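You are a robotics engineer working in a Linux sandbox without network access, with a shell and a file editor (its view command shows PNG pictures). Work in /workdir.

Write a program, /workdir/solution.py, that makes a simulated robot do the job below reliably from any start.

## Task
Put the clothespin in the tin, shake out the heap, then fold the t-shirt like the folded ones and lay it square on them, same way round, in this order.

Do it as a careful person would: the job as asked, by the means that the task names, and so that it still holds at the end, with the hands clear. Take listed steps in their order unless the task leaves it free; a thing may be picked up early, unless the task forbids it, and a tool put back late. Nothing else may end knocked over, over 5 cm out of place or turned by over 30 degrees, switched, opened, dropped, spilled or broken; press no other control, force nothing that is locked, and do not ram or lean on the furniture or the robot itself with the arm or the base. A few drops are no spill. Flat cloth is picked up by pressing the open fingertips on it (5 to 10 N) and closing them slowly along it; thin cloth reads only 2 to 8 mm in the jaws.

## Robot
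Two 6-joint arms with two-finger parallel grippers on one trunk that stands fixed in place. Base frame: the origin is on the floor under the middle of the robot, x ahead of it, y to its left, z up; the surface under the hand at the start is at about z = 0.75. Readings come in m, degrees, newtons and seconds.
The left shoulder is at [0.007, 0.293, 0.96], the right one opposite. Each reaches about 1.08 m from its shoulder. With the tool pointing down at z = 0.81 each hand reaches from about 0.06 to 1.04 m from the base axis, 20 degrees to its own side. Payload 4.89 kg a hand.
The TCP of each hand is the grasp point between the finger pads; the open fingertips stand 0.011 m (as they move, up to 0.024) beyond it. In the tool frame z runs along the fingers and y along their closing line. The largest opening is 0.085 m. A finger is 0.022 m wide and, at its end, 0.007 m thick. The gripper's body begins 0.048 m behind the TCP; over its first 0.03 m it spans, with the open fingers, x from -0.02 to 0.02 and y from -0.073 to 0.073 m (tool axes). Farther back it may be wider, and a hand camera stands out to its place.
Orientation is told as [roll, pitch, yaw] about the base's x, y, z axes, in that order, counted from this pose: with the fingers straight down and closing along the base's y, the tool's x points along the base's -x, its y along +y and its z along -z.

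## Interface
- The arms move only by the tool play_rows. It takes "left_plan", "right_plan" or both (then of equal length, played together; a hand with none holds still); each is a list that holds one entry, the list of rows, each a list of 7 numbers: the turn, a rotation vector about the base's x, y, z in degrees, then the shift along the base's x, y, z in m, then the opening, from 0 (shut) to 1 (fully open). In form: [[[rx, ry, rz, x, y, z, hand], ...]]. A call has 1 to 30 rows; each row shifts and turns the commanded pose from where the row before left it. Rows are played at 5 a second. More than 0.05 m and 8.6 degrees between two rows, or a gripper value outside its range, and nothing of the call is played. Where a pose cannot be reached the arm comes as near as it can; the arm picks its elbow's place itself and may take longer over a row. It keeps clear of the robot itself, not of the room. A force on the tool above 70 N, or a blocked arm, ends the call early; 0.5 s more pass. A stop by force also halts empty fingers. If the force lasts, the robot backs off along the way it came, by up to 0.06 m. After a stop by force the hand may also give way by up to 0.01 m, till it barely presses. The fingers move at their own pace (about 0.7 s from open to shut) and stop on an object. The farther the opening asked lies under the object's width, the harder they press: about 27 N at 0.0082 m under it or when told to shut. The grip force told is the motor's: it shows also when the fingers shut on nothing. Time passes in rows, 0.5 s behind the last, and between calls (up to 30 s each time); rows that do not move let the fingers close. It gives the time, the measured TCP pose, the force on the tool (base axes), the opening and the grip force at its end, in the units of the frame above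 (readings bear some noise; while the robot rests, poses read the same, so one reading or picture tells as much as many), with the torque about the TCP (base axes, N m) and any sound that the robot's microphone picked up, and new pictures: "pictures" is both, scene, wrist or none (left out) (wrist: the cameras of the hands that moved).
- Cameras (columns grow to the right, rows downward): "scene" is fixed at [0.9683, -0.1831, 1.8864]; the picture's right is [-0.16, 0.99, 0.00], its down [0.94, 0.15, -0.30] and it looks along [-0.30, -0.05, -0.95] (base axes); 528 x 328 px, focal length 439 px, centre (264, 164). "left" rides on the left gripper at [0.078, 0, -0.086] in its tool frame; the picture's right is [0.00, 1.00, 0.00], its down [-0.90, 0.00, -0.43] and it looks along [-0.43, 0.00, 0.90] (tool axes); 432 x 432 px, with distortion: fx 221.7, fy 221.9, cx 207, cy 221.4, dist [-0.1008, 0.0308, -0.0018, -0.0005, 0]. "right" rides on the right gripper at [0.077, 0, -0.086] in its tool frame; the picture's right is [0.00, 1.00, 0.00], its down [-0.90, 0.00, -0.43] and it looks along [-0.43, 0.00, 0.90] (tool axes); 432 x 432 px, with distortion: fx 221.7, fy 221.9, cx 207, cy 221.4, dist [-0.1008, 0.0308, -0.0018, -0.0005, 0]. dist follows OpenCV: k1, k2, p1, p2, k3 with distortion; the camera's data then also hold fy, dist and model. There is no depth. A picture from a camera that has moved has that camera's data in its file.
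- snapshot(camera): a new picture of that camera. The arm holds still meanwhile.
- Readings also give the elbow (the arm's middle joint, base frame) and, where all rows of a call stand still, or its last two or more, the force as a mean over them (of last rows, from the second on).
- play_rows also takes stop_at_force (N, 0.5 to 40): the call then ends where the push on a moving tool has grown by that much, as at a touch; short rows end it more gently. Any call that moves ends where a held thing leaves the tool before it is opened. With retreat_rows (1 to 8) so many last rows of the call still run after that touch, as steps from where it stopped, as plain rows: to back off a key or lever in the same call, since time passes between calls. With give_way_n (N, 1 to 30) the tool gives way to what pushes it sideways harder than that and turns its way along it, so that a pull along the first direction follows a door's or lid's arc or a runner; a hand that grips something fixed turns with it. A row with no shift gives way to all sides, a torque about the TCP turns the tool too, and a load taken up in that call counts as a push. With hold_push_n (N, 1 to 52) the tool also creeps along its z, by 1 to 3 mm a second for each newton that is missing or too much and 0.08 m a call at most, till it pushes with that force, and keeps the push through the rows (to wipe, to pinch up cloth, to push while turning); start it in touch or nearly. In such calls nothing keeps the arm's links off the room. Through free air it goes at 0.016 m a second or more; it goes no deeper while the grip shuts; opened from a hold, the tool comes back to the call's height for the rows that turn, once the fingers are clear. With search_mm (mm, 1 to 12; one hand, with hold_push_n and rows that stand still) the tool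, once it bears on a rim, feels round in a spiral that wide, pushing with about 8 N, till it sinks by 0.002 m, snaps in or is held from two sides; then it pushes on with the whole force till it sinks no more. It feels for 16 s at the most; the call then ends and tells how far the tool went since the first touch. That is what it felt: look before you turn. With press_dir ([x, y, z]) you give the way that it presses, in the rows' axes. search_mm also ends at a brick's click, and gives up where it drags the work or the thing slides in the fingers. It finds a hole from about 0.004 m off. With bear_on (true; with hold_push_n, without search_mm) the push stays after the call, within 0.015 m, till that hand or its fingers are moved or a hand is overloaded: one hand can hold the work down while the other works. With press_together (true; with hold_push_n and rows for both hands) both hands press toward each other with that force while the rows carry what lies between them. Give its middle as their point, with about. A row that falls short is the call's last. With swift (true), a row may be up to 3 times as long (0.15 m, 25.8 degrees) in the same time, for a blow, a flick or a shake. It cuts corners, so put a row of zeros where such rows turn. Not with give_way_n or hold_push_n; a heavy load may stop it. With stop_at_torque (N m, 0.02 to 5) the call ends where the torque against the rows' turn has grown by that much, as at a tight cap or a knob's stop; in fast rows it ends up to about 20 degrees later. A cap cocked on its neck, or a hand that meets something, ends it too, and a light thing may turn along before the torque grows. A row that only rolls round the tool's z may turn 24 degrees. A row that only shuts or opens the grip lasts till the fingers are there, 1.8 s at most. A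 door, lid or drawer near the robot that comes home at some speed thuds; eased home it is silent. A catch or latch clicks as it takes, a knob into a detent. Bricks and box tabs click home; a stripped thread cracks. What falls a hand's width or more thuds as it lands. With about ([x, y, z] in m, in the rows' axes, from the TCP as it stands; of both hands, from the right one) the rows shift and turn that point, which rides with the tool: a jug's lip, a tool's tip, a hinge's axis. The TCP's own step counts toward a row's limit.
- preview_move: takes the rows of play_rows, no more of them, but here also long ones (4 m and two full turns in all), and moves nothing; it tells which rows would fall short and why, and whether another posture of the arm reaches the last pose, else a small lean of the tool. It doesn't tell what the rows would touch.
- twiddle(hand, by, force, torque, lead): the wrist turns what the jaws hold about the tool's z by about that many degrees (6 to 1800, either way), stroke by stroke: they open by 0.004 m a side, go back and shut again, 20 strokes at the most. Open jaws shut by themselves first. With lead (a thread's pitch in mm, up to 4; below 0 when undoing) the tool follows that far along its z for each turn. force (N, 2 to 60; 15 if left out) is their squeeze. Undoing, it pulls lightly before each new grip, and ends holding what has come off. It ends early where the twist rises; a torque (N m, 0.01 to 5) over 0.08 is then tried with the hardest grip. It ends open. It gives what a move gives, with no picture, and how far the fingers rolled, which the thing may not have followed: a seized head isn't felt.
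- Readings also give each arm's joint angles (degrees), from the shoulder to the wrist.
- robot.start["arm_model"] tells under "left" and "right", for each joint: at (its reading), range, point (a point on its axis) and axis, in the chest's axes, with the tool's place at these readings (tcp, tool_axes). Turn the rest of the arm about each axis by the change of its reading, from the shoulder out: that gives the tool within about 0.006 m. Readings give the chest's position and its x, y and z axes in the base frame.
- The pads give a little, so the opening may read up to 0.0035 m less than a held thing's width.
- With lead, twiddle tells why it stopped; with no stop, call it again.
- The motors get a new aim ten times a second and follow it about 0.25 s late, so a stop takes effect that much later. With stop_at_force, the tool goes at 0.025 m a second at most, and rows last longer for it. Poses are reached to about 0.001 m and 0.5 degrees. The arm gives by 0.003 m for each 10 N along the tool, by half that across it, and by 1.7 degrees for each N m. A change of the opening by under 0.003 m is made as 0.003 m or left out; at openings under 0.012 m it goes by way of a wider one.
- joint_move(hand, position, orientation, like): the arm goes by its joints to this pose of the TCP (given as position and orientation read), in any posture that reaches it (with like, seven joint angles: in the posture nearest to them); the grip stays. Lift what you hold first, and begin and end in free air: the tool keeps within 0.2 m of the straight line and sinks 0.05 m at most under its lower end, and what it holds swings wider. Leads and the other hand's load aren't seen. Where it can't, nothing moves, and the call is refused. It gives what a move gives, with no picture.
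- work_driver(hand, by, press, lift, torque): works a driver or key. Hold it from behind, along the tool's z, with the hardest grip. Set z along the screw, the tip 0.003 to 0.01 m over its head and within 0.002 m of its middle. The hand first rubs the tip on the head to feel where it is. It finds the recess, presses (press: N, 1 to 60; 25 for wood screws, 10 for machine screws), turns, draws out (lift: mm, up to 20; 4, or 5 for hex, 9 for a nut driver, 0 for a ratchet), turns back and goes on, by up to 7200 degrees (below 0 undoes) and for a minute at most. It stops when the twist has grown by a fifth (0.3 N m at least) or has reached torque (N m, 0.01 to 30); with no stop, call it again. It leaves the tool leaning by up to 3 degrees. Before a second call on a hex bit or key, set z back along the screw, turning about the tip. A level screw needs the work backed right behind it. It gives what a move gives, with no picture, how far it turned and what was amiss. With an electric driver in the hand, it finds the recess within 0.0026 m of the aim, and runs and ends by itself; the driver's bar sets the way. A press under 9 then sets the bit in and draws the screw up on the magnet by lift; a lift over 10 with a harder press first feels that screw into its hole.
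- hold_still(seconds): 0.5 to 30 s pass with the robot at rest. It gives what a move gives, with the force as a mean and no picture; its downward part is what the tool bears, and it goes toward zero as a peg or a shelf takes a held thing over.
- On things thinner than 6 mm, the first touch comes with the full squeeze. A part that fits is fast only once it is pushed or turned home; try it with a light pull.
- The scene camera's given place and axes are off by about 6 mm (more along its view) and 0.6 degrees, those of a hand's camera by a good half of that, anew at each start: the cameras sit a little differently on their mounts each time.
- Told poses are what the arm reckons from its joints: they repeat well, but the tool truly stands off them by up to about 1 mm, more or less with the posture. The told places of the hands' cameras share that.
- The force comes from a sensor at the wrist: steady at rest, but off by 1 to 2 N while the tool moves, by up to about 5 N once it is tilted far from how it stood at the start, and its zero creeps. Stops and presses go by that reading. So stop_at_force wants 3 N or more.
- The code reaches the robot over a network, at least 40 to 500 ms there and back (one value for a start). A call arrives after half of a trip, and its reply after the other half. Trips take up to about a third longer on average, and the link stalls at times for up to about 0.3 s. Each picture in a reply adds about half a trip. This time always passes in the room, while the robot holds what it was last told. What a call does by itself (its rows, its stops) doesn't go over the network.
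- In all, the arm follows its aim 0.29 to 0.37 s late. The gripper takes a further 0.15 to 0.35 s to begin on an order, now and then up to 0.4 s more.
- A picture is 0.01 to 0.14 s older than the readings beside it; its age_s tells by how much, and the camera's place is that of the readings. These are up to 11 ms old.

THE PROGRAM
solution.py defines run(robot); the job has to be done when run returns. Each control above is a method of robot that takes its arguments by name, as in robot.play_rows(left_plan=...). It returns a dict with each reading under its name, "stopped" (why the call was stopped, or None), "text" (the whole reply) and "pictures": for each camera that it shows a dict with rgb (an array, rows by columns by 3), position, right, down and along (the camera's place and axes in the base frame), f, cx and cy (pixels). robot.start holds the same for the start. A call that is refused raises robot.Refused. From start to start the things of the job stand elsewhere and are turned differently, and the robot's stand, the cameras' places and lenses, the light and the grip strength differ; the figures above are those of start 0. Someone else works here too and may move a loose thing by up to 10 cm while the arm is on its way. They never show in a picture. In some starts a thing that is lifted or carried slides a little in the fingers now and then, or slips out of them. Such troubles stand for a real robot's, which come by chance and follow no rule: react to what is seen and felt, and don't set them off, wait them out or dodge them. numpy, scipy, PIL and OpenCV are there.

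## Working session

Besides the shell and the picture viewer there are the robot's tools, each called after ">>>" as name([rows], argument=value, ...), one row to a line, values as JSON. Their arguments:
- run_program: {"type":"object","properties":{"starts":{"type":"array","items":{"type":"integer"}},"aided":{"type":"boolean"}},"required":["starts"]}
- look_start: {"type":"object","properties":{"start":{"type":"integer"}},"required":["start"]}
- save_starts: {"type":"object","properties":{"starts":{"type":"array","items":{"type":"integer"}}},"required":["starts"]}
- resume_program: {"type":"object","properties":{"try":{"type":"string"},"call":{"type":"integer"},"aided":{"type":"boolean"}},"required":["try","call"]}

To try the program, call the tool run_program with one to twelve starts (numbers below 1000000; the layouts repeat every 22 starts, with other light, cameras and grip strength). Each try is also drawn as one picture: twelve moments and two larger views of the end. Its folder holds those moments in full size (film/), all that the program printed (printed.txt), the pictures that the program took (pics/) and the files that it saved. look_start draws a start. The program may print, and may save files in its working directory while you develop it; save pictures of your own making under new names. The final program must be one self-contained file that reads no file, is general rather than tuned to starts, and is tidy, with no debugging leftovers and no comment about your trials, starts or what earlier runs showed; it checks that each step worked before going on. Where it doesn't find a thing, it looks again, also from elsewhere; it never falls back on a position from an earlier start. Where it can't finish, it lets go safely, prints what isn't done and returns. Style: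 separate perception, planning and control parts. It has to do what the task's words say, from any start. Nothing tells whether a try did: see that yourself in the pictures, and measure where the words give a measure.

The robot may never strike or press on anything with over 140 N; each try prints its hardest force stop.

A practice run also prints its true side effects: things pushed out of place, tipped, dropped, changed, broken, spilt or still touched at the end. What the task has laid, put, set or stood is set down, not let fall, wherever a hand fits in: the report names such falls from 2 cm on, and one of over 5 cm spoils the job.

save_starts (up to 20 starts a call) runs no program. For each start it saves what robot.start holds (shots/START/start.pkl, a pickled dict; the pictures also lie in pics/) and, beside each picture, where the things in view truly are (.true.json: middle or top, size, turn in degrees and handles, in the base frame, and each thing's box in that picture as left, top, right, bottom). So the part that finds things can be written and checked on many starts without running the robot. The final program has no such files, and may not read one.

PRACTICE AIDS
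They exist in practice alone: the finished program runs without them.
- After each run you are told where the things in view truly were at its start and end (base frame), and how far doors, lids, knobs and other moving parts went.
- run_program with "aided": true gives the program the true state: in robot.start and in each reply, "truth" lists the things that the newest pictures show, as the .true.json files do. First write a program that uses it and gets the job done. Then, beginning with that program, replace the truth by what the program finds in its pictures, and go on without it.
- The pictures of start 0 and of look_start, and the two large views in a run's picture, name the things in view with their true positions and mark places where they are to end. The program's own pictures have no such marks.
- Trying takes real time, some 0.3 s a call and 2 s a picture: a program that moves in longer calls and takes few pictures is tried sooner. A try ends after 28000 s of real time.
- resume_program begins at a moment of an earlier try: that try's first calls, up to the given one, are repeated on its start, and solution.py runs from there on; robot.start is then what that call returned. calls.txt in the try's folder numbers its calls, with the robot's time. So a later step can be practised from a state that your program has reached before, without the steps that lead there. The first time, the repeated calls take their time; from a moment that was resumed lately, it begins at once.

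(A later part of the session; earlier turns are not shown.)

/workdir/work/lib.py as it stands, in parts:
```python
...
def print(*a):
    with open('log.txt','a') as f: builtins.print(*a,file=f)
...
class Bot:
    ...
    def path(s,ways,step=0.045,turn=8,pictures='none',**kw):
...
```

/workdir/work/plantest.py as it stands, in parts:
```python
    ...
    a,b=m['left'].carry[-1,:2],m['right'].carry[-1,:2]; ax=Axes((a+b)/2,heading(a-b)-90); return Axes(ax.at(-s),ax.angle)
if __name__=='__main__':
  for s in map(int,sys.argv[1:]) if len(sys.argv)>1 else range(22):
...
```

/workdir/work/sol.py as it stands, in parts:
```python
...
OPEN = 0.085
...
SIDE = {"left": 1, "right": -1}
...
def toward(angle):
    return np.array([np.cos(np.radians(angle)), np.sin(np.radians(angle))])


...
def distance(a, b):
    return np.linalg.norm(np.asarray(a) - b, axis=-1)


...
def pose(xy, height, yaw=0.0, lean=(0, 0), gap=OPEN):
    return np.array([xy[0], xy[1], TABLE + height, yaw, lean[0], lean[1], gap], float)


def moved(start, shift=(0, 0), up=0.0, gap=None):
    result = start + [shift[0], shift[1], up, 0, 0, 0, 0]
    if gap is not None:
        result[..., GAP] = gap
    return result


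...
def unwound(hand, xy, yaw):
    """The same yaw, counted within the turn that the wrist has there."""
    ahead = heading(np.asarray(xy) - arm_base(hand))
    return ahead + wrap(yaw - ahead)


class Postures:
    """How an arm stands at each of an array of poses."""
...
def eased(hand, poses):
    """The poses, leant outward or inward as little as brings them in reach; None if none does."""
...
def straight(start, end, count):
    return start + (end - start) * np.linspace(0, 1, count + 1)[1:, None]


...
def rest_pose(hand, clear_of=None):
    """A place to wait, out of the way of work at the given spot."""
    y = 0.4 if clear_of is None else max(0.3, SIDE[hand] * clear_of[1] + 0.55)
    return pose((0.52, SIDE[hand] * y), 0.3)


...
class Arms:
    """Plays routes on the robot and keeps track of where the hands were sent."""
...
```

View /workdir/work/o.png

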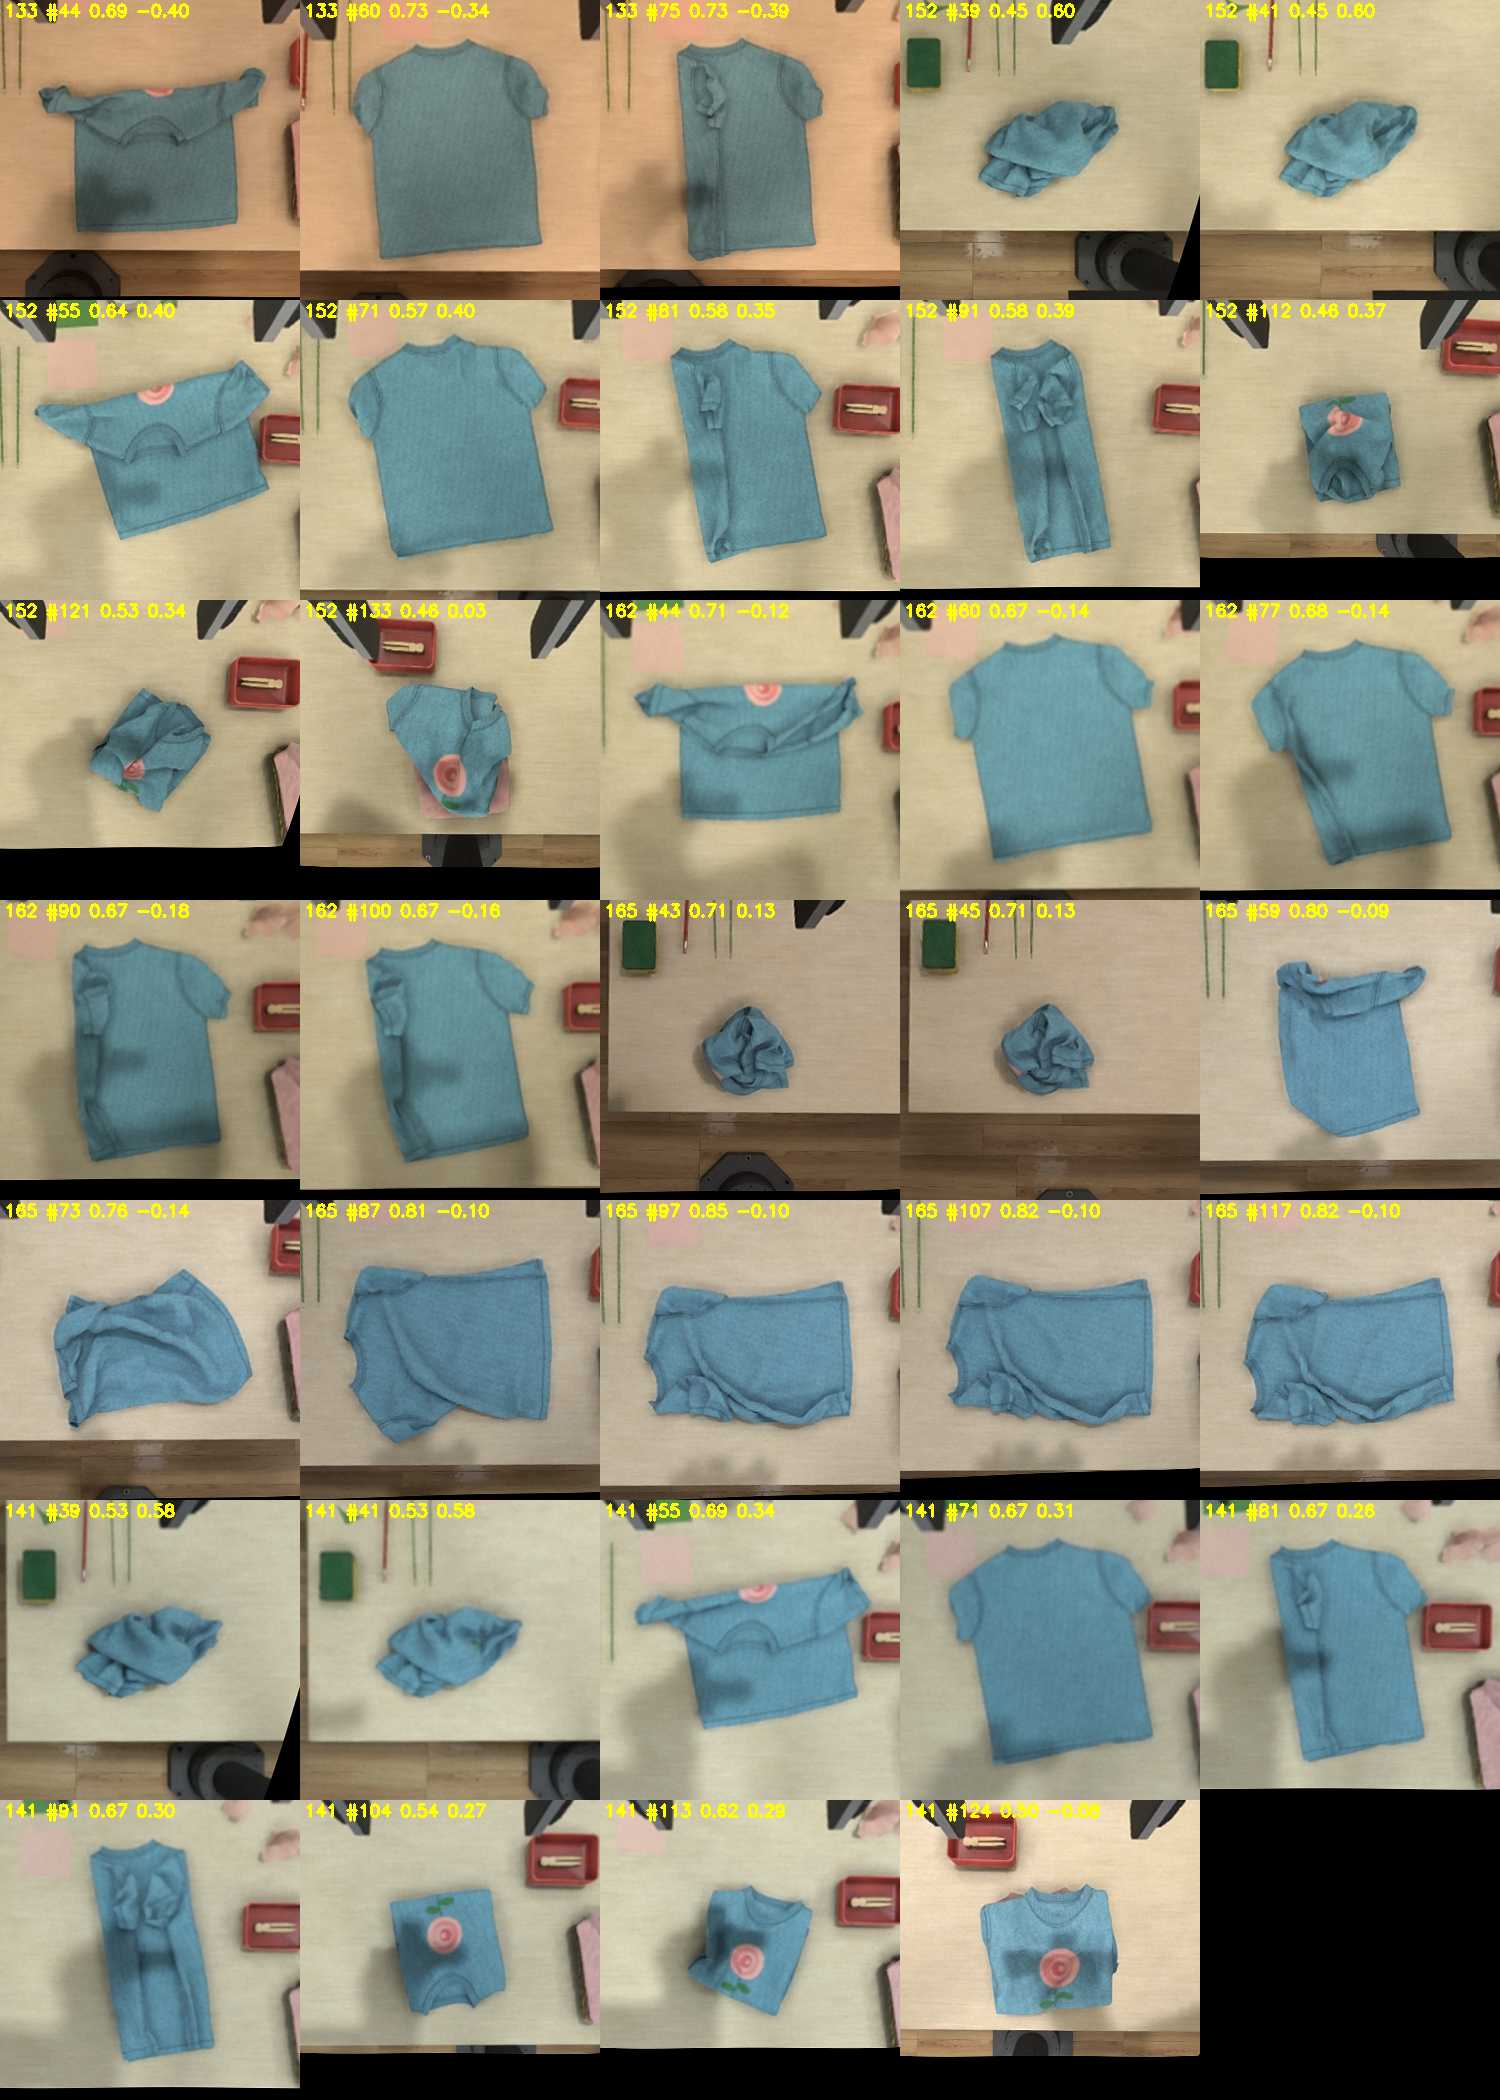

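```bash
cd /workdir && grep -v "^      T" runs/036_start133/log.txt | sed -n '/^#60 /,$p' | grep -v "^  File\|^    [a-z~^ ]" | cut -c1-330 | head -50; echo; grep -v "^      T" runs/036_start157/log.txt | sed -n '/^#2[0-9] /,$p' | grep -v "^  File\|^    [a-z~^ ]" | cut -c1-260
```

```text
#60 snapshot {'camera': 'right'} view<look<look<locate
  * body Box(centre=array([ 0.733, -0.344]), angle=np.float64(5.043687955861944), length=np.float64(0.4112559152780776), width=np.float64(0.31966696556798324)) area 0.13437000000000002 False
#61 preview w1.3 every row is in reach
#62 113.6 w4 n9 travel<pinch<move_cloth L [0.537, -0.211, 0.852] [0, 0, 5] F[-0.2, 0.1, 0.9] o0.0437 R [0.819, -0.15, 0.853] [0, 0, 5] F[-0.5, -0.3, -0.2] o0.0451 
#63 snapshot {'camera': 'left'} view<pinch<move_cloth
#64 snapshot {'camera': 'right'} view<pinch<move_cloth
#65 115.4 w5 n4 pinch<move_cloth<fold L [0.538, -0.21, 0.774] [0, 0, 5] F[-0.7, 0.3, 4.7] o0.0437 R [0.821, -0.151, 0.775] [0, 0, 5] F[-1.9, -0.9, 7.6] o0.0456 
#66 117.4 w15 n3 pinch<move_cloth<fold L [0.539, -0.231, 0.776] [0, 0, 5] F[0.3, 0.3, 5.0] o0.0028 R [0.823, -0.173, 0.778] [0, 0, 5] F[-1.2, 1.4, 6.2] o0.0036 
#67 120.8 w23 n9 carry<move_cloth<fold L [0.544, -0.31, 0.789] [12, -7, 4] F[0.5, -0.1, 0.6] o0.0025 R [0.836, -0.325, 0.786] [30, 0, 5] F[-0.4, -0.5, -1.3] o0.0036 
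#68 123.5 w11 n6 move_cloth<fold<run L [0.544, -0.338, 0.889] [4, -9, 4] F[-0.1, -0.3, 0.2] o0.0297 R [0.838, -0.356, 0.886] [30, 0, 5] F[-0.7, -1.1, -1.5] o0.0316 
#69 124.4 w1 n9 travel<look<look L [0.544, -0.338, 0.91] [3, -10, 5] F[0.1, 0.0, 0.1] o0.0297 R [0.838, -0.356, 0.92] [30, 0, 5] F[-0.6, -0.9, -1.7] o0.0316 
#70 125.8 w1 n1 withdraw<travel<look L [0.544, -0.338, 0.911] [3, -10, 5] F[0.4, 0.0, 0.4] o0.0851 
#71 130.2 w5 n18 withdraw<travel<look L [0.518, 0.4, 1.06] [0, 0, 0] F[0.0, 0.6, -0.3] o0.0851 
#72 131.9 w1 n1 withdraw<travel<look R [0.838, -0.357, 0.92] [30, 0, 5] F[-0.6, -0.9, -1.6] o0.0848 
#73 134.9 w2 n12 withdraw<travel<look R [0.52, -0.4, 1.06] [0, 0, 0] F[0.3, 0.0, -0.2] o0.0848 
#74 136.8 w2 n4 travel<look<look L [0.521, 0.3, 1.061] [0, 0, 0] F[0.5, -0.1, -0.1] o0.0851 R [0.783, -0.347, 1.178] [0, 5, 0] F[-0.3, 0.3, 0.2] o0.0848 
#75 snapshot {'camera': 'right'} view<look<look<locate
#76 preview w0.8 every row is in reach
#77 141.6 w4 n17 travel<pinch<move_cloth L [0.534, -0.363, 0.941] [22, 28, -179] F[-3.1, -0.2, 0.5] o0.0479 R [0.837, -0.495, 0.962] [0, 1, 4] F[-0.6, 0.1, 0.3] o0.0501 
#78 142.9 w1 n1 withdraw<travel<pinch L [0.534, -0.363, 0.941] [22, 28, -179] F[-3.2, -0.1, 0.5] o0.0428 
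#79 150.2 w7 n30 withdraw<travel<pinch L [0.523, 0.304, 1.046] [-1, -4, -23] F[-0.3, -0.9, 0.5] o0.0812 
#80 152.0 w2 n3 withdraw<travel<pinch L [0.52, 0.399, 1.06] [0, 0, 0] F[0.3, 0.3, 0.0] o0.0851 
#81 153.3 w1 n1 withdraw<travel<pinch R [0.836, -0.495, 0.962] [0, 1, 4] F[0.0, -0.2, -0.4] o0.0448 
#82 156.5 w2 n12 withdraw<travel<pinch R [0.519, -0.4, 1.06] [0, 0, 0] F[-0.6, 0.1, -0.2] o0.0848 
#83 160.7 w4 n17 travel<pinch<move_cloth L [0.537, -0.491, 0.916] [0, 42, 140] F[-3.0, 0.8, 0.6] o0.0428 R [0.843, -0.522, 0.923] [0, 0, 5] F[-0.2, -0.5, -0.4] o0.0448 
#84 161.6 w1 n1 withdraw<travel<pinch L [0.537, -0.491, 0.916] [0, 42, 140] F[-3.0, 0.8, 0.2] o0.0428 
#85 163.0 w1 n30 withdraw<travel<pinch L [0.537, -0.479, 0.918] [0, 41, 140] F[-3.1, -0.5, 0.2] o0.0456 
#86 163.9 w1 n1 withdraw<travel<pinch R [0.843, -0.523, 0.923] [0, 0, 5] F[-0.6, -0.6, -0.3] o0.0448 
#87 167.1 w2 n12 withdraw<travel<pinch R [0.52, -0.4, 1.06] [0, 0, 0] F[-0.1, -0.2, 0.7] o0.0851 
#88 168.6 w1 n1 withdraw<travel<pinch L [0.536, -0.479, 0.918] [0, 41, 140] F[-3.1, 0.2, 0.7] o0.0708 
#89 170.4 w1 n30 withdraw<travel<pinch L [0.526, -0.322, 0.951] [-14, 27, 131] F[-0.5, 0.0, 2.9] o0.0736 STOP stopped in row 6 (right hand): the force on the tool passed its limit at 96 N (the readings are from after the stop) (hand on the other arm); the commanded pose is now the measured one
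Traceback (most recent call last):
sol.Trouble: the hands cannot get there

END Fri Dec 25 19:43:58 2026 wall 496

#20 34.2 w1 n1 withdraw<travel<feel_height L [0.52, 0.3, 1.061] [0, 0, 0] F[-0.2, 0.2, 0.1] o0.0853 
#21 36.3 w2 n6 withdraw<travel<feel_height L [0.52, 0.4, 1.06] [0, 0, 0] F[-0.3, 0.1, 0.3] o0.0853 
#22 37.4 w1 n1 withdraw<travel<feel_height R [0.415, -0.365, 1.035] [0, 7, 0] F[0.1, 0.5, -0.4] o0.0853 
#23 39.5 w2 n6 withdraw<travel<feel_height R [0.52, -0.401, 1.061] [0, 0, 0] F[0.0, -0.1, 0.0] o0.0853 
#24 43.7 w3 n17 travel<feel_height<survey L [0.347, -0.38, 0.87] [0, 0, 0] F[-0.5, 0.8, 0.6] o0.0853 R [0.52, -0.801, 1.061] [0, 0, 0] F[-0.2, -0.1, -0.1] o0.0853 
#25 44.8 w1 n1 withdraw<travel<feel_height L [0.347, -0.38, 0.87] [0, 0, 0] F[-0.3, 0.7, 0.5] o0.0853 
#26 46.0 w2 n24 withdraw<travel<feel_height L [0.347, -0.38, 0.87] [0, 0, 0] F[-0.1, 0.7, 0.4] o0.0853 
#27 47.1 w1 n1 withdraw<travel<feel_height R [0.52, -0.801, 1.061] [0, 0, 0] F[0.2, 0.0, -0.1] o0.0853 
#28 50.4 w2 n12 withdraw<travel<feel_height R [0.52, -0.4, 1.061] [0, 0, 0] F[-0.1, -0.3, -0.2] o0.0853 
#29 51.4 w1 n1 withdraw<travel<feel_height L [0.347, -0.38, 0.91] [0, 0, 0] F[0.3, 0.5, -0.2] o0.0853 
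#30 58.0 w5 n24 withdraw<travel<feel_height L [0.52, 0.399, 1.061] [0, 0, 0] F[-0.1, -0.2, 0.2] o0.0853 
Traceback (most recent call last):
sol.Trouble: the hands cannot get there

END Fri Dec 25 19:36:38 2026 wall 56
```

```bash
cd /workdir && grep -v "^      T" runs/036_start162/log.txt | sed -n '/^#60 /,/^#90 /p' | cut -c1-250; echo;  grep -v "^      T" runs/036_start165/log.txt | sed -n '/^#3[0-9] /,/^#45 /p' | cut -c1-330
```

```text
#60 snapshot {'camera': 'right'} view<look<look<locate
  * body Box(centre=array([ 0.683, -0.149]), angle=np.float64(10.381937653448004), length=np.float64(0.41598498708640486), width=np.float64(0.32065805023510996)) area 0.137826 False
#61 preview w1.2 left hand would fall short: row 11 (row 11: the arm would meet the other arm; short by 0.024 m and 0.0 degrees; another posture of the arm reaches the last pose)
#62 preview w0.9 left hand would fall short: row 12 (row 12: the arm would meet the other arm; short by 0.024 m and 0.0 degrees; another posture of the arm reaches the last pose)
#63 preview w0.6 left hand would fall short: row 11 (row 11: the arm would meet the other arm; short by 0.024 m and 0.0 degrees; another posture of the arm reaches the last pose)
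#64 preview w0.5 left hand would fall short: row 11 (row 11: the arm would meet the other arm; short by 0.024 m and 0.0 degrees; another posture of the arm reaches the last pose)
#65 preview w0.7 left hand would fall short: row 12 (row 12: the arm would meet the other arm; short by 0.024 m and 0.0 degrees; another posture of the arm reaches the last pose)
#66 preview w0.6 left hand would fall short: row 12 (row 12: the arm would meet the other arm; short by 0.024 m and 0.0 degrees; another posture of the arm reaches the last pose)
#67 preview w0.4 left hand would fall short: row 11 (row 11: the arm would meet the other arm; short by 0.024 m and 0.0 degrees; another posture of the arm reaches the last pose)
#68 preview w0.5 left hand would fall short: row 12 (row 12: the arm would meet the other arm; short by 0.024 m and 0.0 degrees; another posture of the arm reaches the last pose)
#69 preview w0.5 every row is in reach
#70 117.8 w3 n9 travel<pinch<move_cloth L [0.52, 0.42, 1.062] [0, 0, 0] F[-0.3, -0.3, -0.4] o0.0850 R [0.472, -0.032, 0.853] [0, 0, 10] F[-0.1, 0.0, 0.0] o0.0437 
#71 snapshot {'camera': 'right'} view<pinch<move_cloth
#72 119.8 w5 n4 pinch<move_cloth<fold R [0.472, -0.033, 0.774] [0, 0, 10] F[-0.9, -0.3, 6.9] o0.0441 
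#73 121.2 w8 n3 pinch<move_cloth<fold R [0.476, -0.052, 0.776] [0, 0, 10] F[-0.2, 1.7, 5.9] o0.0023 
#74 123.3 w13 n6 carry<move_cloth<fold R [0.492, -0.141, 0.786] [30, 0, 10] F[0.2, -0.5, 0.5] o0.0023 
#75 125.4 w9 n6 move_cloth<fold<run R [0.497, -0.171, 0.886] [30, 0, 10] F[-0.3, 0.0, 0.0] o0.0304 
#76 127.7 w2 n5 travel<look<look L [0.52, 0.4, 1.06] [0, 0, 0] F[-0.9, 0.2, -0.6] o0.0850 R [0.751, -0.149, 1.174] [0, 7, 0] F[-0.7, -0.1, 0.1] o0.0846 
#77 snapshot {'camera': 'right'} view<look<look<locate
#78 preview w1.1 left hand would fall short: row 2 (row 2: the arm would meet the other arm; short by 0.066 m and 1.0 degrees; another posture of the arm reaches the last pose)
#79 preview w0.5 left hand would fall short: row 3 (row 3: the arm would meet the other arm; short by 0.067 m and 22.0 degrees; another posture of the arm reaches the last pose)
#80 preview w0.6 left hand would fall short: row 2 (row 2: the arm would meet the other arm; short by 0.081 m and 2.0 degrees; another posture of the arm reaches the last pose) | right hand would fall short: row 2, 4 (row 2: the arm would meet the ot
#81 preview w0.5 every row is in reach
#82 132.9 w3 n9 travel<pinch<move_cloth L [0.556, -0.07, 0.851] [0, 0, 10] F[-0.5, 0.5, -0.1] o0.0429 R [0.772, 0.048, 0.854] [0, 10, 10] F[0.1, 0.0, 0.3] o0.0449 
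#83 snapshot {'camera': 'left'} view<pinch<move_cloth
#84 snapshot {'camera': 'right'} view<pinch<move_cloth
#85 135.2 w5 n4 pinch<move_cloth<fold L [0.557, -0.071, 0.775] [0, 0, 10] F[-1.2, -0.1, 6.2] o0.0429 R [0.773, 0.049, 0.775] [0, 10, 10] F[-1.1, -0.5, 3.9] o0.0452 
#86 136.7 w11 n3 pinch<move_cloth<fold L [0.561, -0.091, 0.778] [0, 0, 10] F[-1.1, 2.7, 6.3] o0.0031 R [0.777, 0.027, 0.778] [0, 10, 10] F[-0.3, 1.2, 4.3] o0.0023 
#87 138.9 w15 n6 carry<move_cloth<fold L [0.558, -0.076, 0.787] [30, 0, 10] F[0.0, 0.9, 0.3] o0.0031 R [0.798, -0.111, 0.787] [30, 0, 10] F[-0.2, -0.4, 0.4] o0.0023 
#88 140.9 w8 n6 move_cloth<fold<run L [0.552, -0.046, 0.886] [30, 0, 11] F[-0.5, 0.8, -0.1] o0.0304 R [0.804, -0.139, 0.886] [30, 0, 10] F[-0.5, -0.7, 0.2] o0.0324 
#89 143.8 w2 n9 travel<look<look L [0.52, 0.387, 1.061] [0, 0, 0] F[-0.9, 0.0, -0.2] o0.0850 R [0.757, -0.163, 1.175] [0, 7, 0] F[-0.3, -0.4, 0.3] o0.0850 
#90 snapshot {'camera': 'right'} view<look<look<locate

#30 snapshot {'camera': 'left'} view<look<look<locate
  * no hem 0.028872000000000002
#31 preview w1.0 every row is in reach
#32 46.4 w2 n9 travel<pinch<hang_and_lay L [0.796, 0.305, 0.851] [0, 0, -78] F[0.0, 0.0, 0.2] o0.0520 R [0.637, 0.149, 0.852] [0, 0, -47] F[0.4, 0.3, -0.6] o0.0525 
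#33 snapshot {'camera': 'left'} view<pinch<hang_and_lay
#34 snapshot {'camera': 'right'} view<pinch<hang_and_lay
#35 48.3 w6 n4 pinch<hang_and_lay<open_out L [0.797, 0.305, 0.775] [0, 0, -78] F[-0.1, -0.6, 4.3] o0.0525 R [0.636, 0.149, 0.775] [0, 0, -47] F[0.2, 0.1, 5.3] o0.0525 
#36 49.7 w13 n3 pinch<hang_and_lay<open_out L [0.772, 0.3, 0.778] [0, 0, -78] F[1.1, 0.5, 4.7] o0.0021 R [0.655, 0.166, 0.779] [0, 0, -47] F[-0.6, -1.3, 4.0] o0.0016 
#37 54.2 w49 n19 carry<hang_and_lay<open_out L [0.711, -0.013, 1.204] [-4, -4, 5] F[0.0, -0.2, 0.2] o0.0021 R [0.732, -0.231, 1.204] [0, 0, 5] F[0.1, 0.2, -0.7] o0.0013 
#38 61.2 w55 n4 pull_taut<hang_and_lay<open_out L [0.698, 0.134, 1.203] [-4, -4, 5] F[-0.1, -0.3, -0.5] o0.0021 R [0.744, -0.376, 1.204] [0, 0, 5] F[0.2, 0.1, -0.1] o0.0000 STOP stopped in row 4 (right hand): the force on the tool changed by as much as was asked; the commanded pose now lies on the row's line, as far along as the
      > stopped in row 4 (right hand): the force on the tool changed by as much as was asked; the commanded pose now lies on the row's line, as far along as the tool got
#39 62.2 w7 n1 carry<pull_taut<hang_and_lay L [0.698, 0.124, 1.204] [-4, -4, 5] F[-0.1, -0.1, -0.3] o0.0021 R [0.744, -0.366, 1.204] [0, 0, 5] F[0.4, -0.1, -0.1] o0.0000 
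  * trouble: the cloth slipped or the hands were held up
#40 79.5 w123 n10 let_go<fold L [0.699, 0.124, 0.8] [-4, -4, 5] F[-0.1, -0.2, 4.5] o0.0021 STOP stopped in row 10 (left hand): the force on the tool changed by as much as was asked; the commanded pose now lies on the row's line, as far along as the tool got
      > stopped in row 10 (left hand): the force on the tool changed by as much as was asked; the commanded pose now lies on the row's line, as far along as the tool got
#41 81.3 w16 n5 let_go<fold L [0.699, 0.124, 0.92] [-4, -4, 5] F[0.1, 0.0, 0.1] o0.0400 R [0.744, -0.366, 1.202] [0, 0, 5] F[1.0, 0.4, -0.5] o0.0400 
#42 83.2 w9 n5 travel<look<look L [0.776, 0.234, 1.176] [0, 7, 0] F[-0.4, -0.2, -0.3] o0.0848 R [0.52, -0.315, 1.061] [0, 0, 0] F[0.8, -0.3, -0.6] o0.0853 
#43 snapshot {'camera': 'left'} view<look<look<locate
#44 84.8 w2 n2 travel<look<look L [0.692, 0.167, 1.286] [-4, -1, 0] F[-0.3, -0.3, 0.3] o0.0848 R [0.519, -0.418, 1.061] [0, 0, 0] F[0.7, 0.0, -0.3] o0.0853 
#45 snapshot {'camera': 'left'} view<look<look<locate
```

```bash
cd /workdir && cat > work/probe2.py <<'E'
import sol, numpy as np, pickle, time
from sol import *
def samples(n,seed):
    rng=np.random.default_rng(seed); out=[]
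    def rnd(hand,xy):
        l=rng.choice([0,0,15,30,42])*toward(rng.uniform(-180,180))
        h=rng.choice([0.01,0.01,0.08,0.15,0.3,0.43])
        e=eased(hand,[pose(xy,h,unwound(hand,xy,rng.uniform(-180,180)),l,rng.choice([0,0.045,OPEN]))])
        return None if e is None else e[0]
    while len(out)<n:
        A,B=rng.permutation(list(SIDE))
        xy=np.array([rng.uniform(0.28,0.98),rng.uniform(-0.55,0.55)])
        a=rnd(A,xy); b=rnd(B,xy+rng.normal(0,1,2)*[0.17,0.08]+[0,-0.03*SIDE[B]])
        if a is None or b is None: continue
        far=b.copy(); far[1]+=SIDE[B]*0.4; far[0]+=rng.normal(0,0.08); far[2]+=rng.uniform(0,0.15)
        L=straight(far,b,80); P=Postures(B,L)
        if not P.fits.all(): continue
        pa=Postures(A,a[None]); (ca,ra),(cb,rb)=pa.balls,P.balls
        c=(distance(ca[:,:,None],cb[:,None])-ra[:,None]-rb).min((1,2))
        if c[0]<0.11 or c.min()>-0.03: continue
        i0=np.argmax(c<0.11); i1=np.argmax(c<-0.03)
        out.append((A,B,a,np.vstack([L[i0],straight(L[i0],L[i1],25)])))
    return out
def run(robot):
    arms=Arms(robot); res=[]; t0=time.time()
    for A,B,a,L in samples(330,1):
        away=rest_pose(B,a); away[1]=np.clip(away[1],-0.85,0.85)
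        routes={A:[rest_pose(A),a,a]+[a]*len(L),B:[away,away,moved(L[0],(0,SIDE[B]*0.05))]+list(L)}
        rows=arms.rows(routes,5,400)[1]
        try: t=robot.preview_move(**{h+'_plan':[r.tolist()] for h,r in rows.items()})['text']
        except robot.Refused as e: t='REFUSED '+str(e)
        res.append((A,B,a,L,t)); pickle.dump(res,open('/workdir/work/probe2.pkl','wb'))
        if time.time()-t0>420: break
E
cat > solution.py <<'E'
import sys; sys.path.insert(0,'/workdir/work')
import probe2
def run(robot): probe2.run(robot)
E
time python3 -c "
import sys; sys.path.insert(0,'work'); import probe2; print(len(probe2.samples(20,1)))"
```

```text
20
real	0m1.820s
user	0m1.626s
sys	0m0.246s
```

>>> run_program(starts=[8], aided=true)

```text
start 8: the program ran to its end; ended at 34 s after 330 calls; force stops 0; side effects: none; picture: runs/037_start8/film.png
truly, at the start (base frame, m): clothespin middle [0.524, -0.11, 0.758], turned 43.0 degrees; peg tin top [0.754, -0.453, 0.754], turned -90.0 degrees; blue t-shirt middle [0.508, 0.245, 0.782], its own corners (two of the hem, then the upper outer ends) [[0.511, 0.166, 0.751], [0.504, 0.238, 0.751], [0.607, 0.293, 0.751], [0.43, 0.191, 0.751]], the middle of its top edge [0.532, 0.328, 0.755], 21% lying open; sponge middle [0.72, 0.35, 0.766]; tin middle [0.754, -0.453, 0.767], turned -90.0 degrees; pencil middle [0.8, 0.26, 0.754], turned -2.0 degrees; folded t-shirt middle [0.552, -0.513, 0.781], turned -83.0 degrees; rose stem middle [0.83, 0.17, 0.752], turned 0.0 degrees; rose stem middle [0.83, 0.205, 0.752], turned 2.0 degrees; folded t-shirt middle [0.554, -0.517, 0.76], turned -85.0 degrees; wide three-petal cone middle [0.932, -0.404, 0.768], its own corners [[0.897, -0.37, 0.766],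 [0.904, -0.443, 0.759], [0.923, -0.443, 0.78], [0.958, -0.398, 0.753]], 49% lying open; paper offcut middle [0.851, 0.333, 0.75], its own corners [[0.831, 0.34, 0.75], [0.847, 0.303, 0.75], [0.85, 0.302, 0.75], [0.87, 0.358, 0.75]], 100% lying open
truly, at the end (base frame, m): clothespin middle [0.524, -0.11, 0.758], turned 43.0 degrees; peg tin top [0.754, -0.453, 0.754], turned -90.0 degrees; blue t-shirt middle [0.508, 0.245, 0.782], its own corners (two of the hem, then the upper outer ends) [[0.511, 0.166, 0.751], [0.504, 0.238, 0.751], [0.607, 0.293, 0.751], [0.43, 0.191, 0.751]], the middle of its top edge [0.532, 0.328, 0.755], 21% lying open; sponge middle [0.72, 0.35, 0.766]; tin middle [0.754, -0.453, 0.767], turned -90.0 degrees; pencil middle [0.8, 0.26, 0.754], turned -2.0 degrees; folded t-shirt middle [0.552, -0.513, 0.781], turned -83.0 degrees; rose stem middle [0.83, 0.17, 0.752], turned 0.0 degrees; rose stem middle [0.83, 0.205, 0.752], turned 2.0 degrees; folded t-shirt middle [0.554, -0.517, 0.76], turned -85.0 degrees; wide three-petal cone middle [0.932, -0.404, 0.768], its own corners [[0.897, -0.37, 0.766], [0.904, -0.443, 0.759], [0.923, -0.443, 0.78], [0.958, -0.398, 0.753]], 49% lying open; paper offcut middle [0.851, 0.333, 0.75], its own corners [[0.831, 0.34, 0.75], [0.847, 0.303, 0.75], [0.85, 0.302, 0.75], [0.87, 0.358, 0.75]], 100% lying open
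```

```bash
cd /workdir && cat > work/fitc.py <<'E'
import sys; sys.path.insert(0,'/workdir/work')
import pickle,re,numpy as np,sol,collections
from sol import *
res=pickle.load(open('/workdir/work/probe2.pkl','rb'))
D=[];cnt=collections.Counter()
for A,B,a,L,t in res:
    if 'REFUSED' in t: cnt['ref']+=1; continue
    ms=re.findall(r'(\w+) hand would fall short: row ([\d, ]+).*?\(row (\d+): ([^;]*);',t)
    if not ms: cnt['none']+=1; D.append((A,B,a,L,None)); continue
    k,why,h=min((int(m[1].split(',')[0]),m[3],m[0]) for m in ms)
    if 'other arm' not in why: cnt[why]+=1; continue
    if k<=3: cnt['early%d'%k]+=1; continue
    cnt['ok']+=1; D.append((A,B,a,L,k-4))
if __name__=='__main__':
    print(cnt); print([r[4][:260] for r in res[:3]])
    names=['base','sh','upper','fore','kn1','kn2','hand','cam','fing']
    rows=[]
    for A,B,a,L,k in D:
        pa,pb=Postures(A,a[None]),Postures(B,L); (ca,ra),(cb,rb)=pa.balls,pb.balls
        M=distance(ca[:,:,None],cb[:,None])-ra[:,None]-rb; idx=np.repeat(np.arange(9),[l[3] for l in pa.limbs])
        kk=len(L)-1 if k is None else k
        i,j=np.unravel_index(M[kk].argmin(),M[kk].shape); rows.append((tuple(sorted((names[idx[i]],names[idx[j]]))),M[kk].min(),k is None))
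    g=collections.defaultdict(list)
    for p,c,n in rows: g[p].append(c)
    for p,c in sorted(g.items(),key=lambda x:-len(x[1])): print(p,len(c),np.percentile(c,[0,25,50,75,100]).round(3))
E
python3 work/fitc.py
```

```text
Counter({'ok': 229, 'none': 72, 'joint 6 at its end (1 is at the shoulder)': 29})
['every row is in reach', 'right hand would fall short: row 24, 25, 26, 27, 28, 29 (row 24: the arm would meet the other arm; short by 0.008 m and 0.0 degrees; another posture of the arm reaches the last pose)', 'left hand would fall short: row 22, 23, 24, 25, 26, 27, 28, 29 (row 22: the arm would meet the other arm; short by 0.004 m and 0.0 degrees; another posture of the arm reaches the last pose)']
('fing', 'hand') 58 [-0.034 -0.032 -0.03  -0.01   0.016]
('cam', 'hand') 41 [-0.034 -0.032 -0.031 -0.023 -0.007]
('hand', 'kn2') 39 [-0.02  -0.014 -0.008 -0.001  0.015]
('fing', 'kn2') 27 [-0.018 -0.006 -0.001  0.005  0.032]
('cam', 'kn2') 20 [-0.027 -0.025 -0.021 -0.017 -0.011]
('hand', 'kn1') 20 [-0.02  -0.018 -0.015 -0.002  0.007]
('kn2', 'kn2') 18 [-0.026 -0.022 -0.021 -0.015  0.002]
('kn1', 'kn2') 12 [-0.026 -0.023 -0.021 -0.018 -0.004]
('fing', 'kn1') 12 [-0.017 -0.007  0.     0.006  0.018]
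('hand', 'hand') 11 [-0.034 -0.033 -0.03  -0.02   0.001]
('cam', 'fing') 7 [-0.031 -0.031 -0.03  -0.03  -0.014]
('cam', 'kn1') 7 [-0.026 -0.014 -0.01  -0.005 -0.   ]
('fing', 'fing') 7 [-0.032 -0.031 -0.03  -0.029 -0.025]
('cam', 'cam') 6 [-0.031 -0.031 -0.031 -0.03  -0.03 ]
('kn2', 'upper') 3 [-0.005  0.001  0.007  0.011  0.014]
('fing', 'upper') 3 [0.038 0.043 0.047 0.051 0.055]
('hand', 'upper') 2 [0.007 0.02  0.033 0.046 0.059]
('fore', 'hand') 2 [-0.011 -0.008 -0.004 -0.001  0.002]
('cam', 'upper') 2 [0.015 0.018 0.022 0.025 0.029]
('fing', 'fore') 1 [-0.002 -0.002 -0.002 -0.002 -0.002]
('kn1', 'upper') 1 [0.001 0.001 0.001 0.001 0.001]
('cam', 'fore') 1 [-0.013 -0.013 -0.013 -0.013 -0.013]
('fore', 'kn2') 1 [-0.021 -0.021 -0.021 -0.021 -0.021]
```

```bash
cd /workdir && python3 - <<'E'
import sys; sys.path.insert(0,'/workdir/work')
from fitc import *
np.set_printoptions(suppress=True,precision=2,linewidth=200)
names=['base','sh','upper','fore','kn1','kn2','hand','cam','fing']
for A,B,a,L,k in D:
    if k is None: continue
    pa,pb=Postures(A,a[None]),Postures(B,L[k:k+1]); (ca,ra),(cb,rb)=pa.balls,pb.balls
    M=(distance(ca[:,:,None],cb[:,None])-ra[:,None]-rb)[0]; idx=np.repeat(np.arange(9),[l[3] for l in pa.limbs])
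    i,j=np.unravel_index(M.argmin(),M.shape)
    if M.min()>0.006: print('%.3f'%M.min(),A[0],names[idx[i]],i,names[idx[j]],j,a,L[k],ca[0,i],cb[0,j])
E
```

```text
0.007 r hand 30 kn1 24 [  0.69   0.37   0.9  116.53  10.43  25.82   0.04] [  0.8    0.39   0.82 -59.   -10.18  11.02   0.09] [0.66 0.29 1.06] [0.75 0.34 1.08]
0.015 r kn2 27 hand 31 [   0.58    0.3     0.83 -119.55   -0.     -0.      0.09] [  0.49   0.42   1.08  16.81 -23.49  34.82   0.09] [0.58 0.3  1.08] [0.53 0.35 1.17]
0.012 l kn1 24 fing 35 [  0.78   0.35   0.76 168.81  17.05  20.67   0.09] [ 0.62  0.19  0.96 32.87 13.01 20.17  0.09] [0.61 0.27 0.96] [0.59 0.21 1.01]
0.013 r kn2 27 fing 34 [   0.37   -0.29    0.83 -133.71   -7.93  -28.93    0.  ] [ 0.35 -0.08  1.06 56.25  0.    0.    0.04] [ 0.41 -0.16  1.06] [ 0.38 -0.1   1.12]
0.007 l fing 35 kn2 26 [  0.6    0.22   1.05  98.46  28.18 -10.3    0.04] [  0.51   0.15   0.79 -63.4  -23.08  -8.55   0.  ] [0.54 0.22 1.09] [0.57 0.16 1.05]
0.059 r upper 12 hand 32 [  0.88  -0.44   0.76  91.03 -18.16 -21.12   0.09] [   0.5    -0.18    0.94 -108.79   24.24  -15.11    0.04] [ 0.42 -0.31  1.06] [ 0.46 -0.16  1.02]
0.009 r kn2 27 fing 34 [  0.4    0.06   1.05   5.57 -10.57 -28.08   0.04] [  0.5    0.29   1.22 -34.66   0.     0.     0.  ] [0.45 0.18 1.28] [0.48 0.26 1.28]
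0.018 r kn1 24 fing 34 [  0.46  -0.48   0.83  -3.26  -4.99 -41.7    0.09] [  0.41  -0.29   1.07 -53.27   9.32 -19.14   0.09] [ 0.38 -0.3   1.02] [ 0.37 -0.3   1.12]
0.007 l upper 13 hand 29 [  0.73   0.26   0.76 -15.42   0.    -0.     0.09] [  0.51   0.28   1.11 123.25  23.06  20.74   0.09] [0.34 0.28 1.27] [0.43 0.21 1.29]
0.007 r hand 30 kn2 27 [ 0.77 -0.19  1.05  7.95 39.37 14.64  0.09] [ 0.66 -0.13  0.91 11.58  0.    0.    0.04] [ 0.67 -0.23  1.17] [ 0.66 -0.13  1.18]
0.047 r upper 11 fing 35 [ 0.89 -0.5   0.76 -7.44 29.76  3.77  0.09] [   0.4    -0.24    1.07 -162.12    5.5   -12.87    0.  ] [ 0.33 -0.37  1.14] [ 0.41 -0.27  1.14]
0.009 l kn2 27 fing 35 [   0.68   -0.26    0.83 -128.73    1.35   -1.48    0.  ] [  0.57  -0.35   1.06 -22.51 -28.13 -10.44   0.04] [ 0.67 -0.25  1.1 ] [ 0.61 -0.31  1.1 ]
0.009 l fing 34 hand 29 [  0.45   0.02   0.9  -23.61  -0.    -0.     0.09] [  0.53  -0.18   0.81 -25.74  32.73 -26.32   0.04] [ 0.43 -0.01  0.95] [ 0.42 -0.09  0.97]
0.038 r upper 13 fing 34 [  0.57  -0.36   1.05 129.95 -41.22   8.08   0.  ] [  0.31  -0.19   1.26  37.69  17.23 -15.08   0.04] [ 0.28 -0.32  1.33] [ 0.32 -0.2   1.34]
0.016 r kn2 26 fing 34 [  0.51   0.1    0.83 161.44   2.55 -41.92   0.09] [   0.52    0.24    1.06 -113.2   -14.98    0.85    0.  ] [0.47 0.24 1.04] [0.5  0.26 1.13]
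0.016 l hand 29 fing 35 [  0.97   0.16   0.76 106.49  24.75 -16.95   0.  ] [  0.85   0.17   0.92 -55.7    7.12  41.39   0.  ] [0.87 0.22 0.95] [0.88 0.14 0.99]
0.006 l kn1 24 fing 35 [ 0.9   0.09  0.76 17.44 34.54 23.89  0.  ] [ 0.62 -0.07  0.82 -4.46  0.    0.    0.09] [0.67 0.03 0.91] [ 0.62 -0.03  0.87]
0.055 r upper 13 fing 34 [   0.31   -0.48    0.76 -162.88  -41.65   -5.44    0.04] [  0.36  -0.27   1.26 -18.9   12.52 -44.26   0.  ] [ 0.24 -0.35  1.36] [ 0.33 -0.25  1.33]
0.014 r kn2 27 fing 34 [  0.29  -0.34   0.9  -75.95 -29.87  -2.82   0.04] [  0.51  -0.28   1.08 -10.96  13.01 -24.79   0.  ] [ 0.42 -0.33  1.13] [ 0.49 -0.28  1.15]
0.007 l upper 11 kn2 27 [   0.48    0.44    0.83 -117.88  -29.4     5.97    0.  ] [  0.25   0.15   0.97   0.08   7.   -13.27   0.09] [0.19 0.31 1.25] [0.22 0.2  1.22]
0.015 l upper 7 cam 33 [  0.3    0.45   0.76  31.32 -14.87  -2.     0.09] [ 0.28  0.25  0.91 -0.82  2.1   9.78  0.09] [0.14 0.31 1.02] [0.2  0.23 1.01]
0.029 l upper 13 cam 33 [   0.67    0.29    0.83 -150.2    -0.     -0.      0.09] [  0.29   0.16   1.19 -78.57 -17.17  24.6    0.04] [0.27 0.29 1.33] [0.31 0.18 1.32]
0.032 r kn2 26 fing 35 [   0.53   -0.37    0.9  -114.28   -0.     -0.      0.04] [   0.52   -0.31    1.19 -173.71   15.55  -35.58    0.09] [ 0.48 -0.36  1.16] [ 0.51 -0.31  1.25]
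0.014 l upper 13 kn2 26 [ 0.96  0.33  0.76 51.85  0.71 24.86  0.04] [  0.71   0.13   0.92 -55.58  38.32 -14.36   0.09] [0.46 0.26 1.05] [0.52 0.15 1.09]
```

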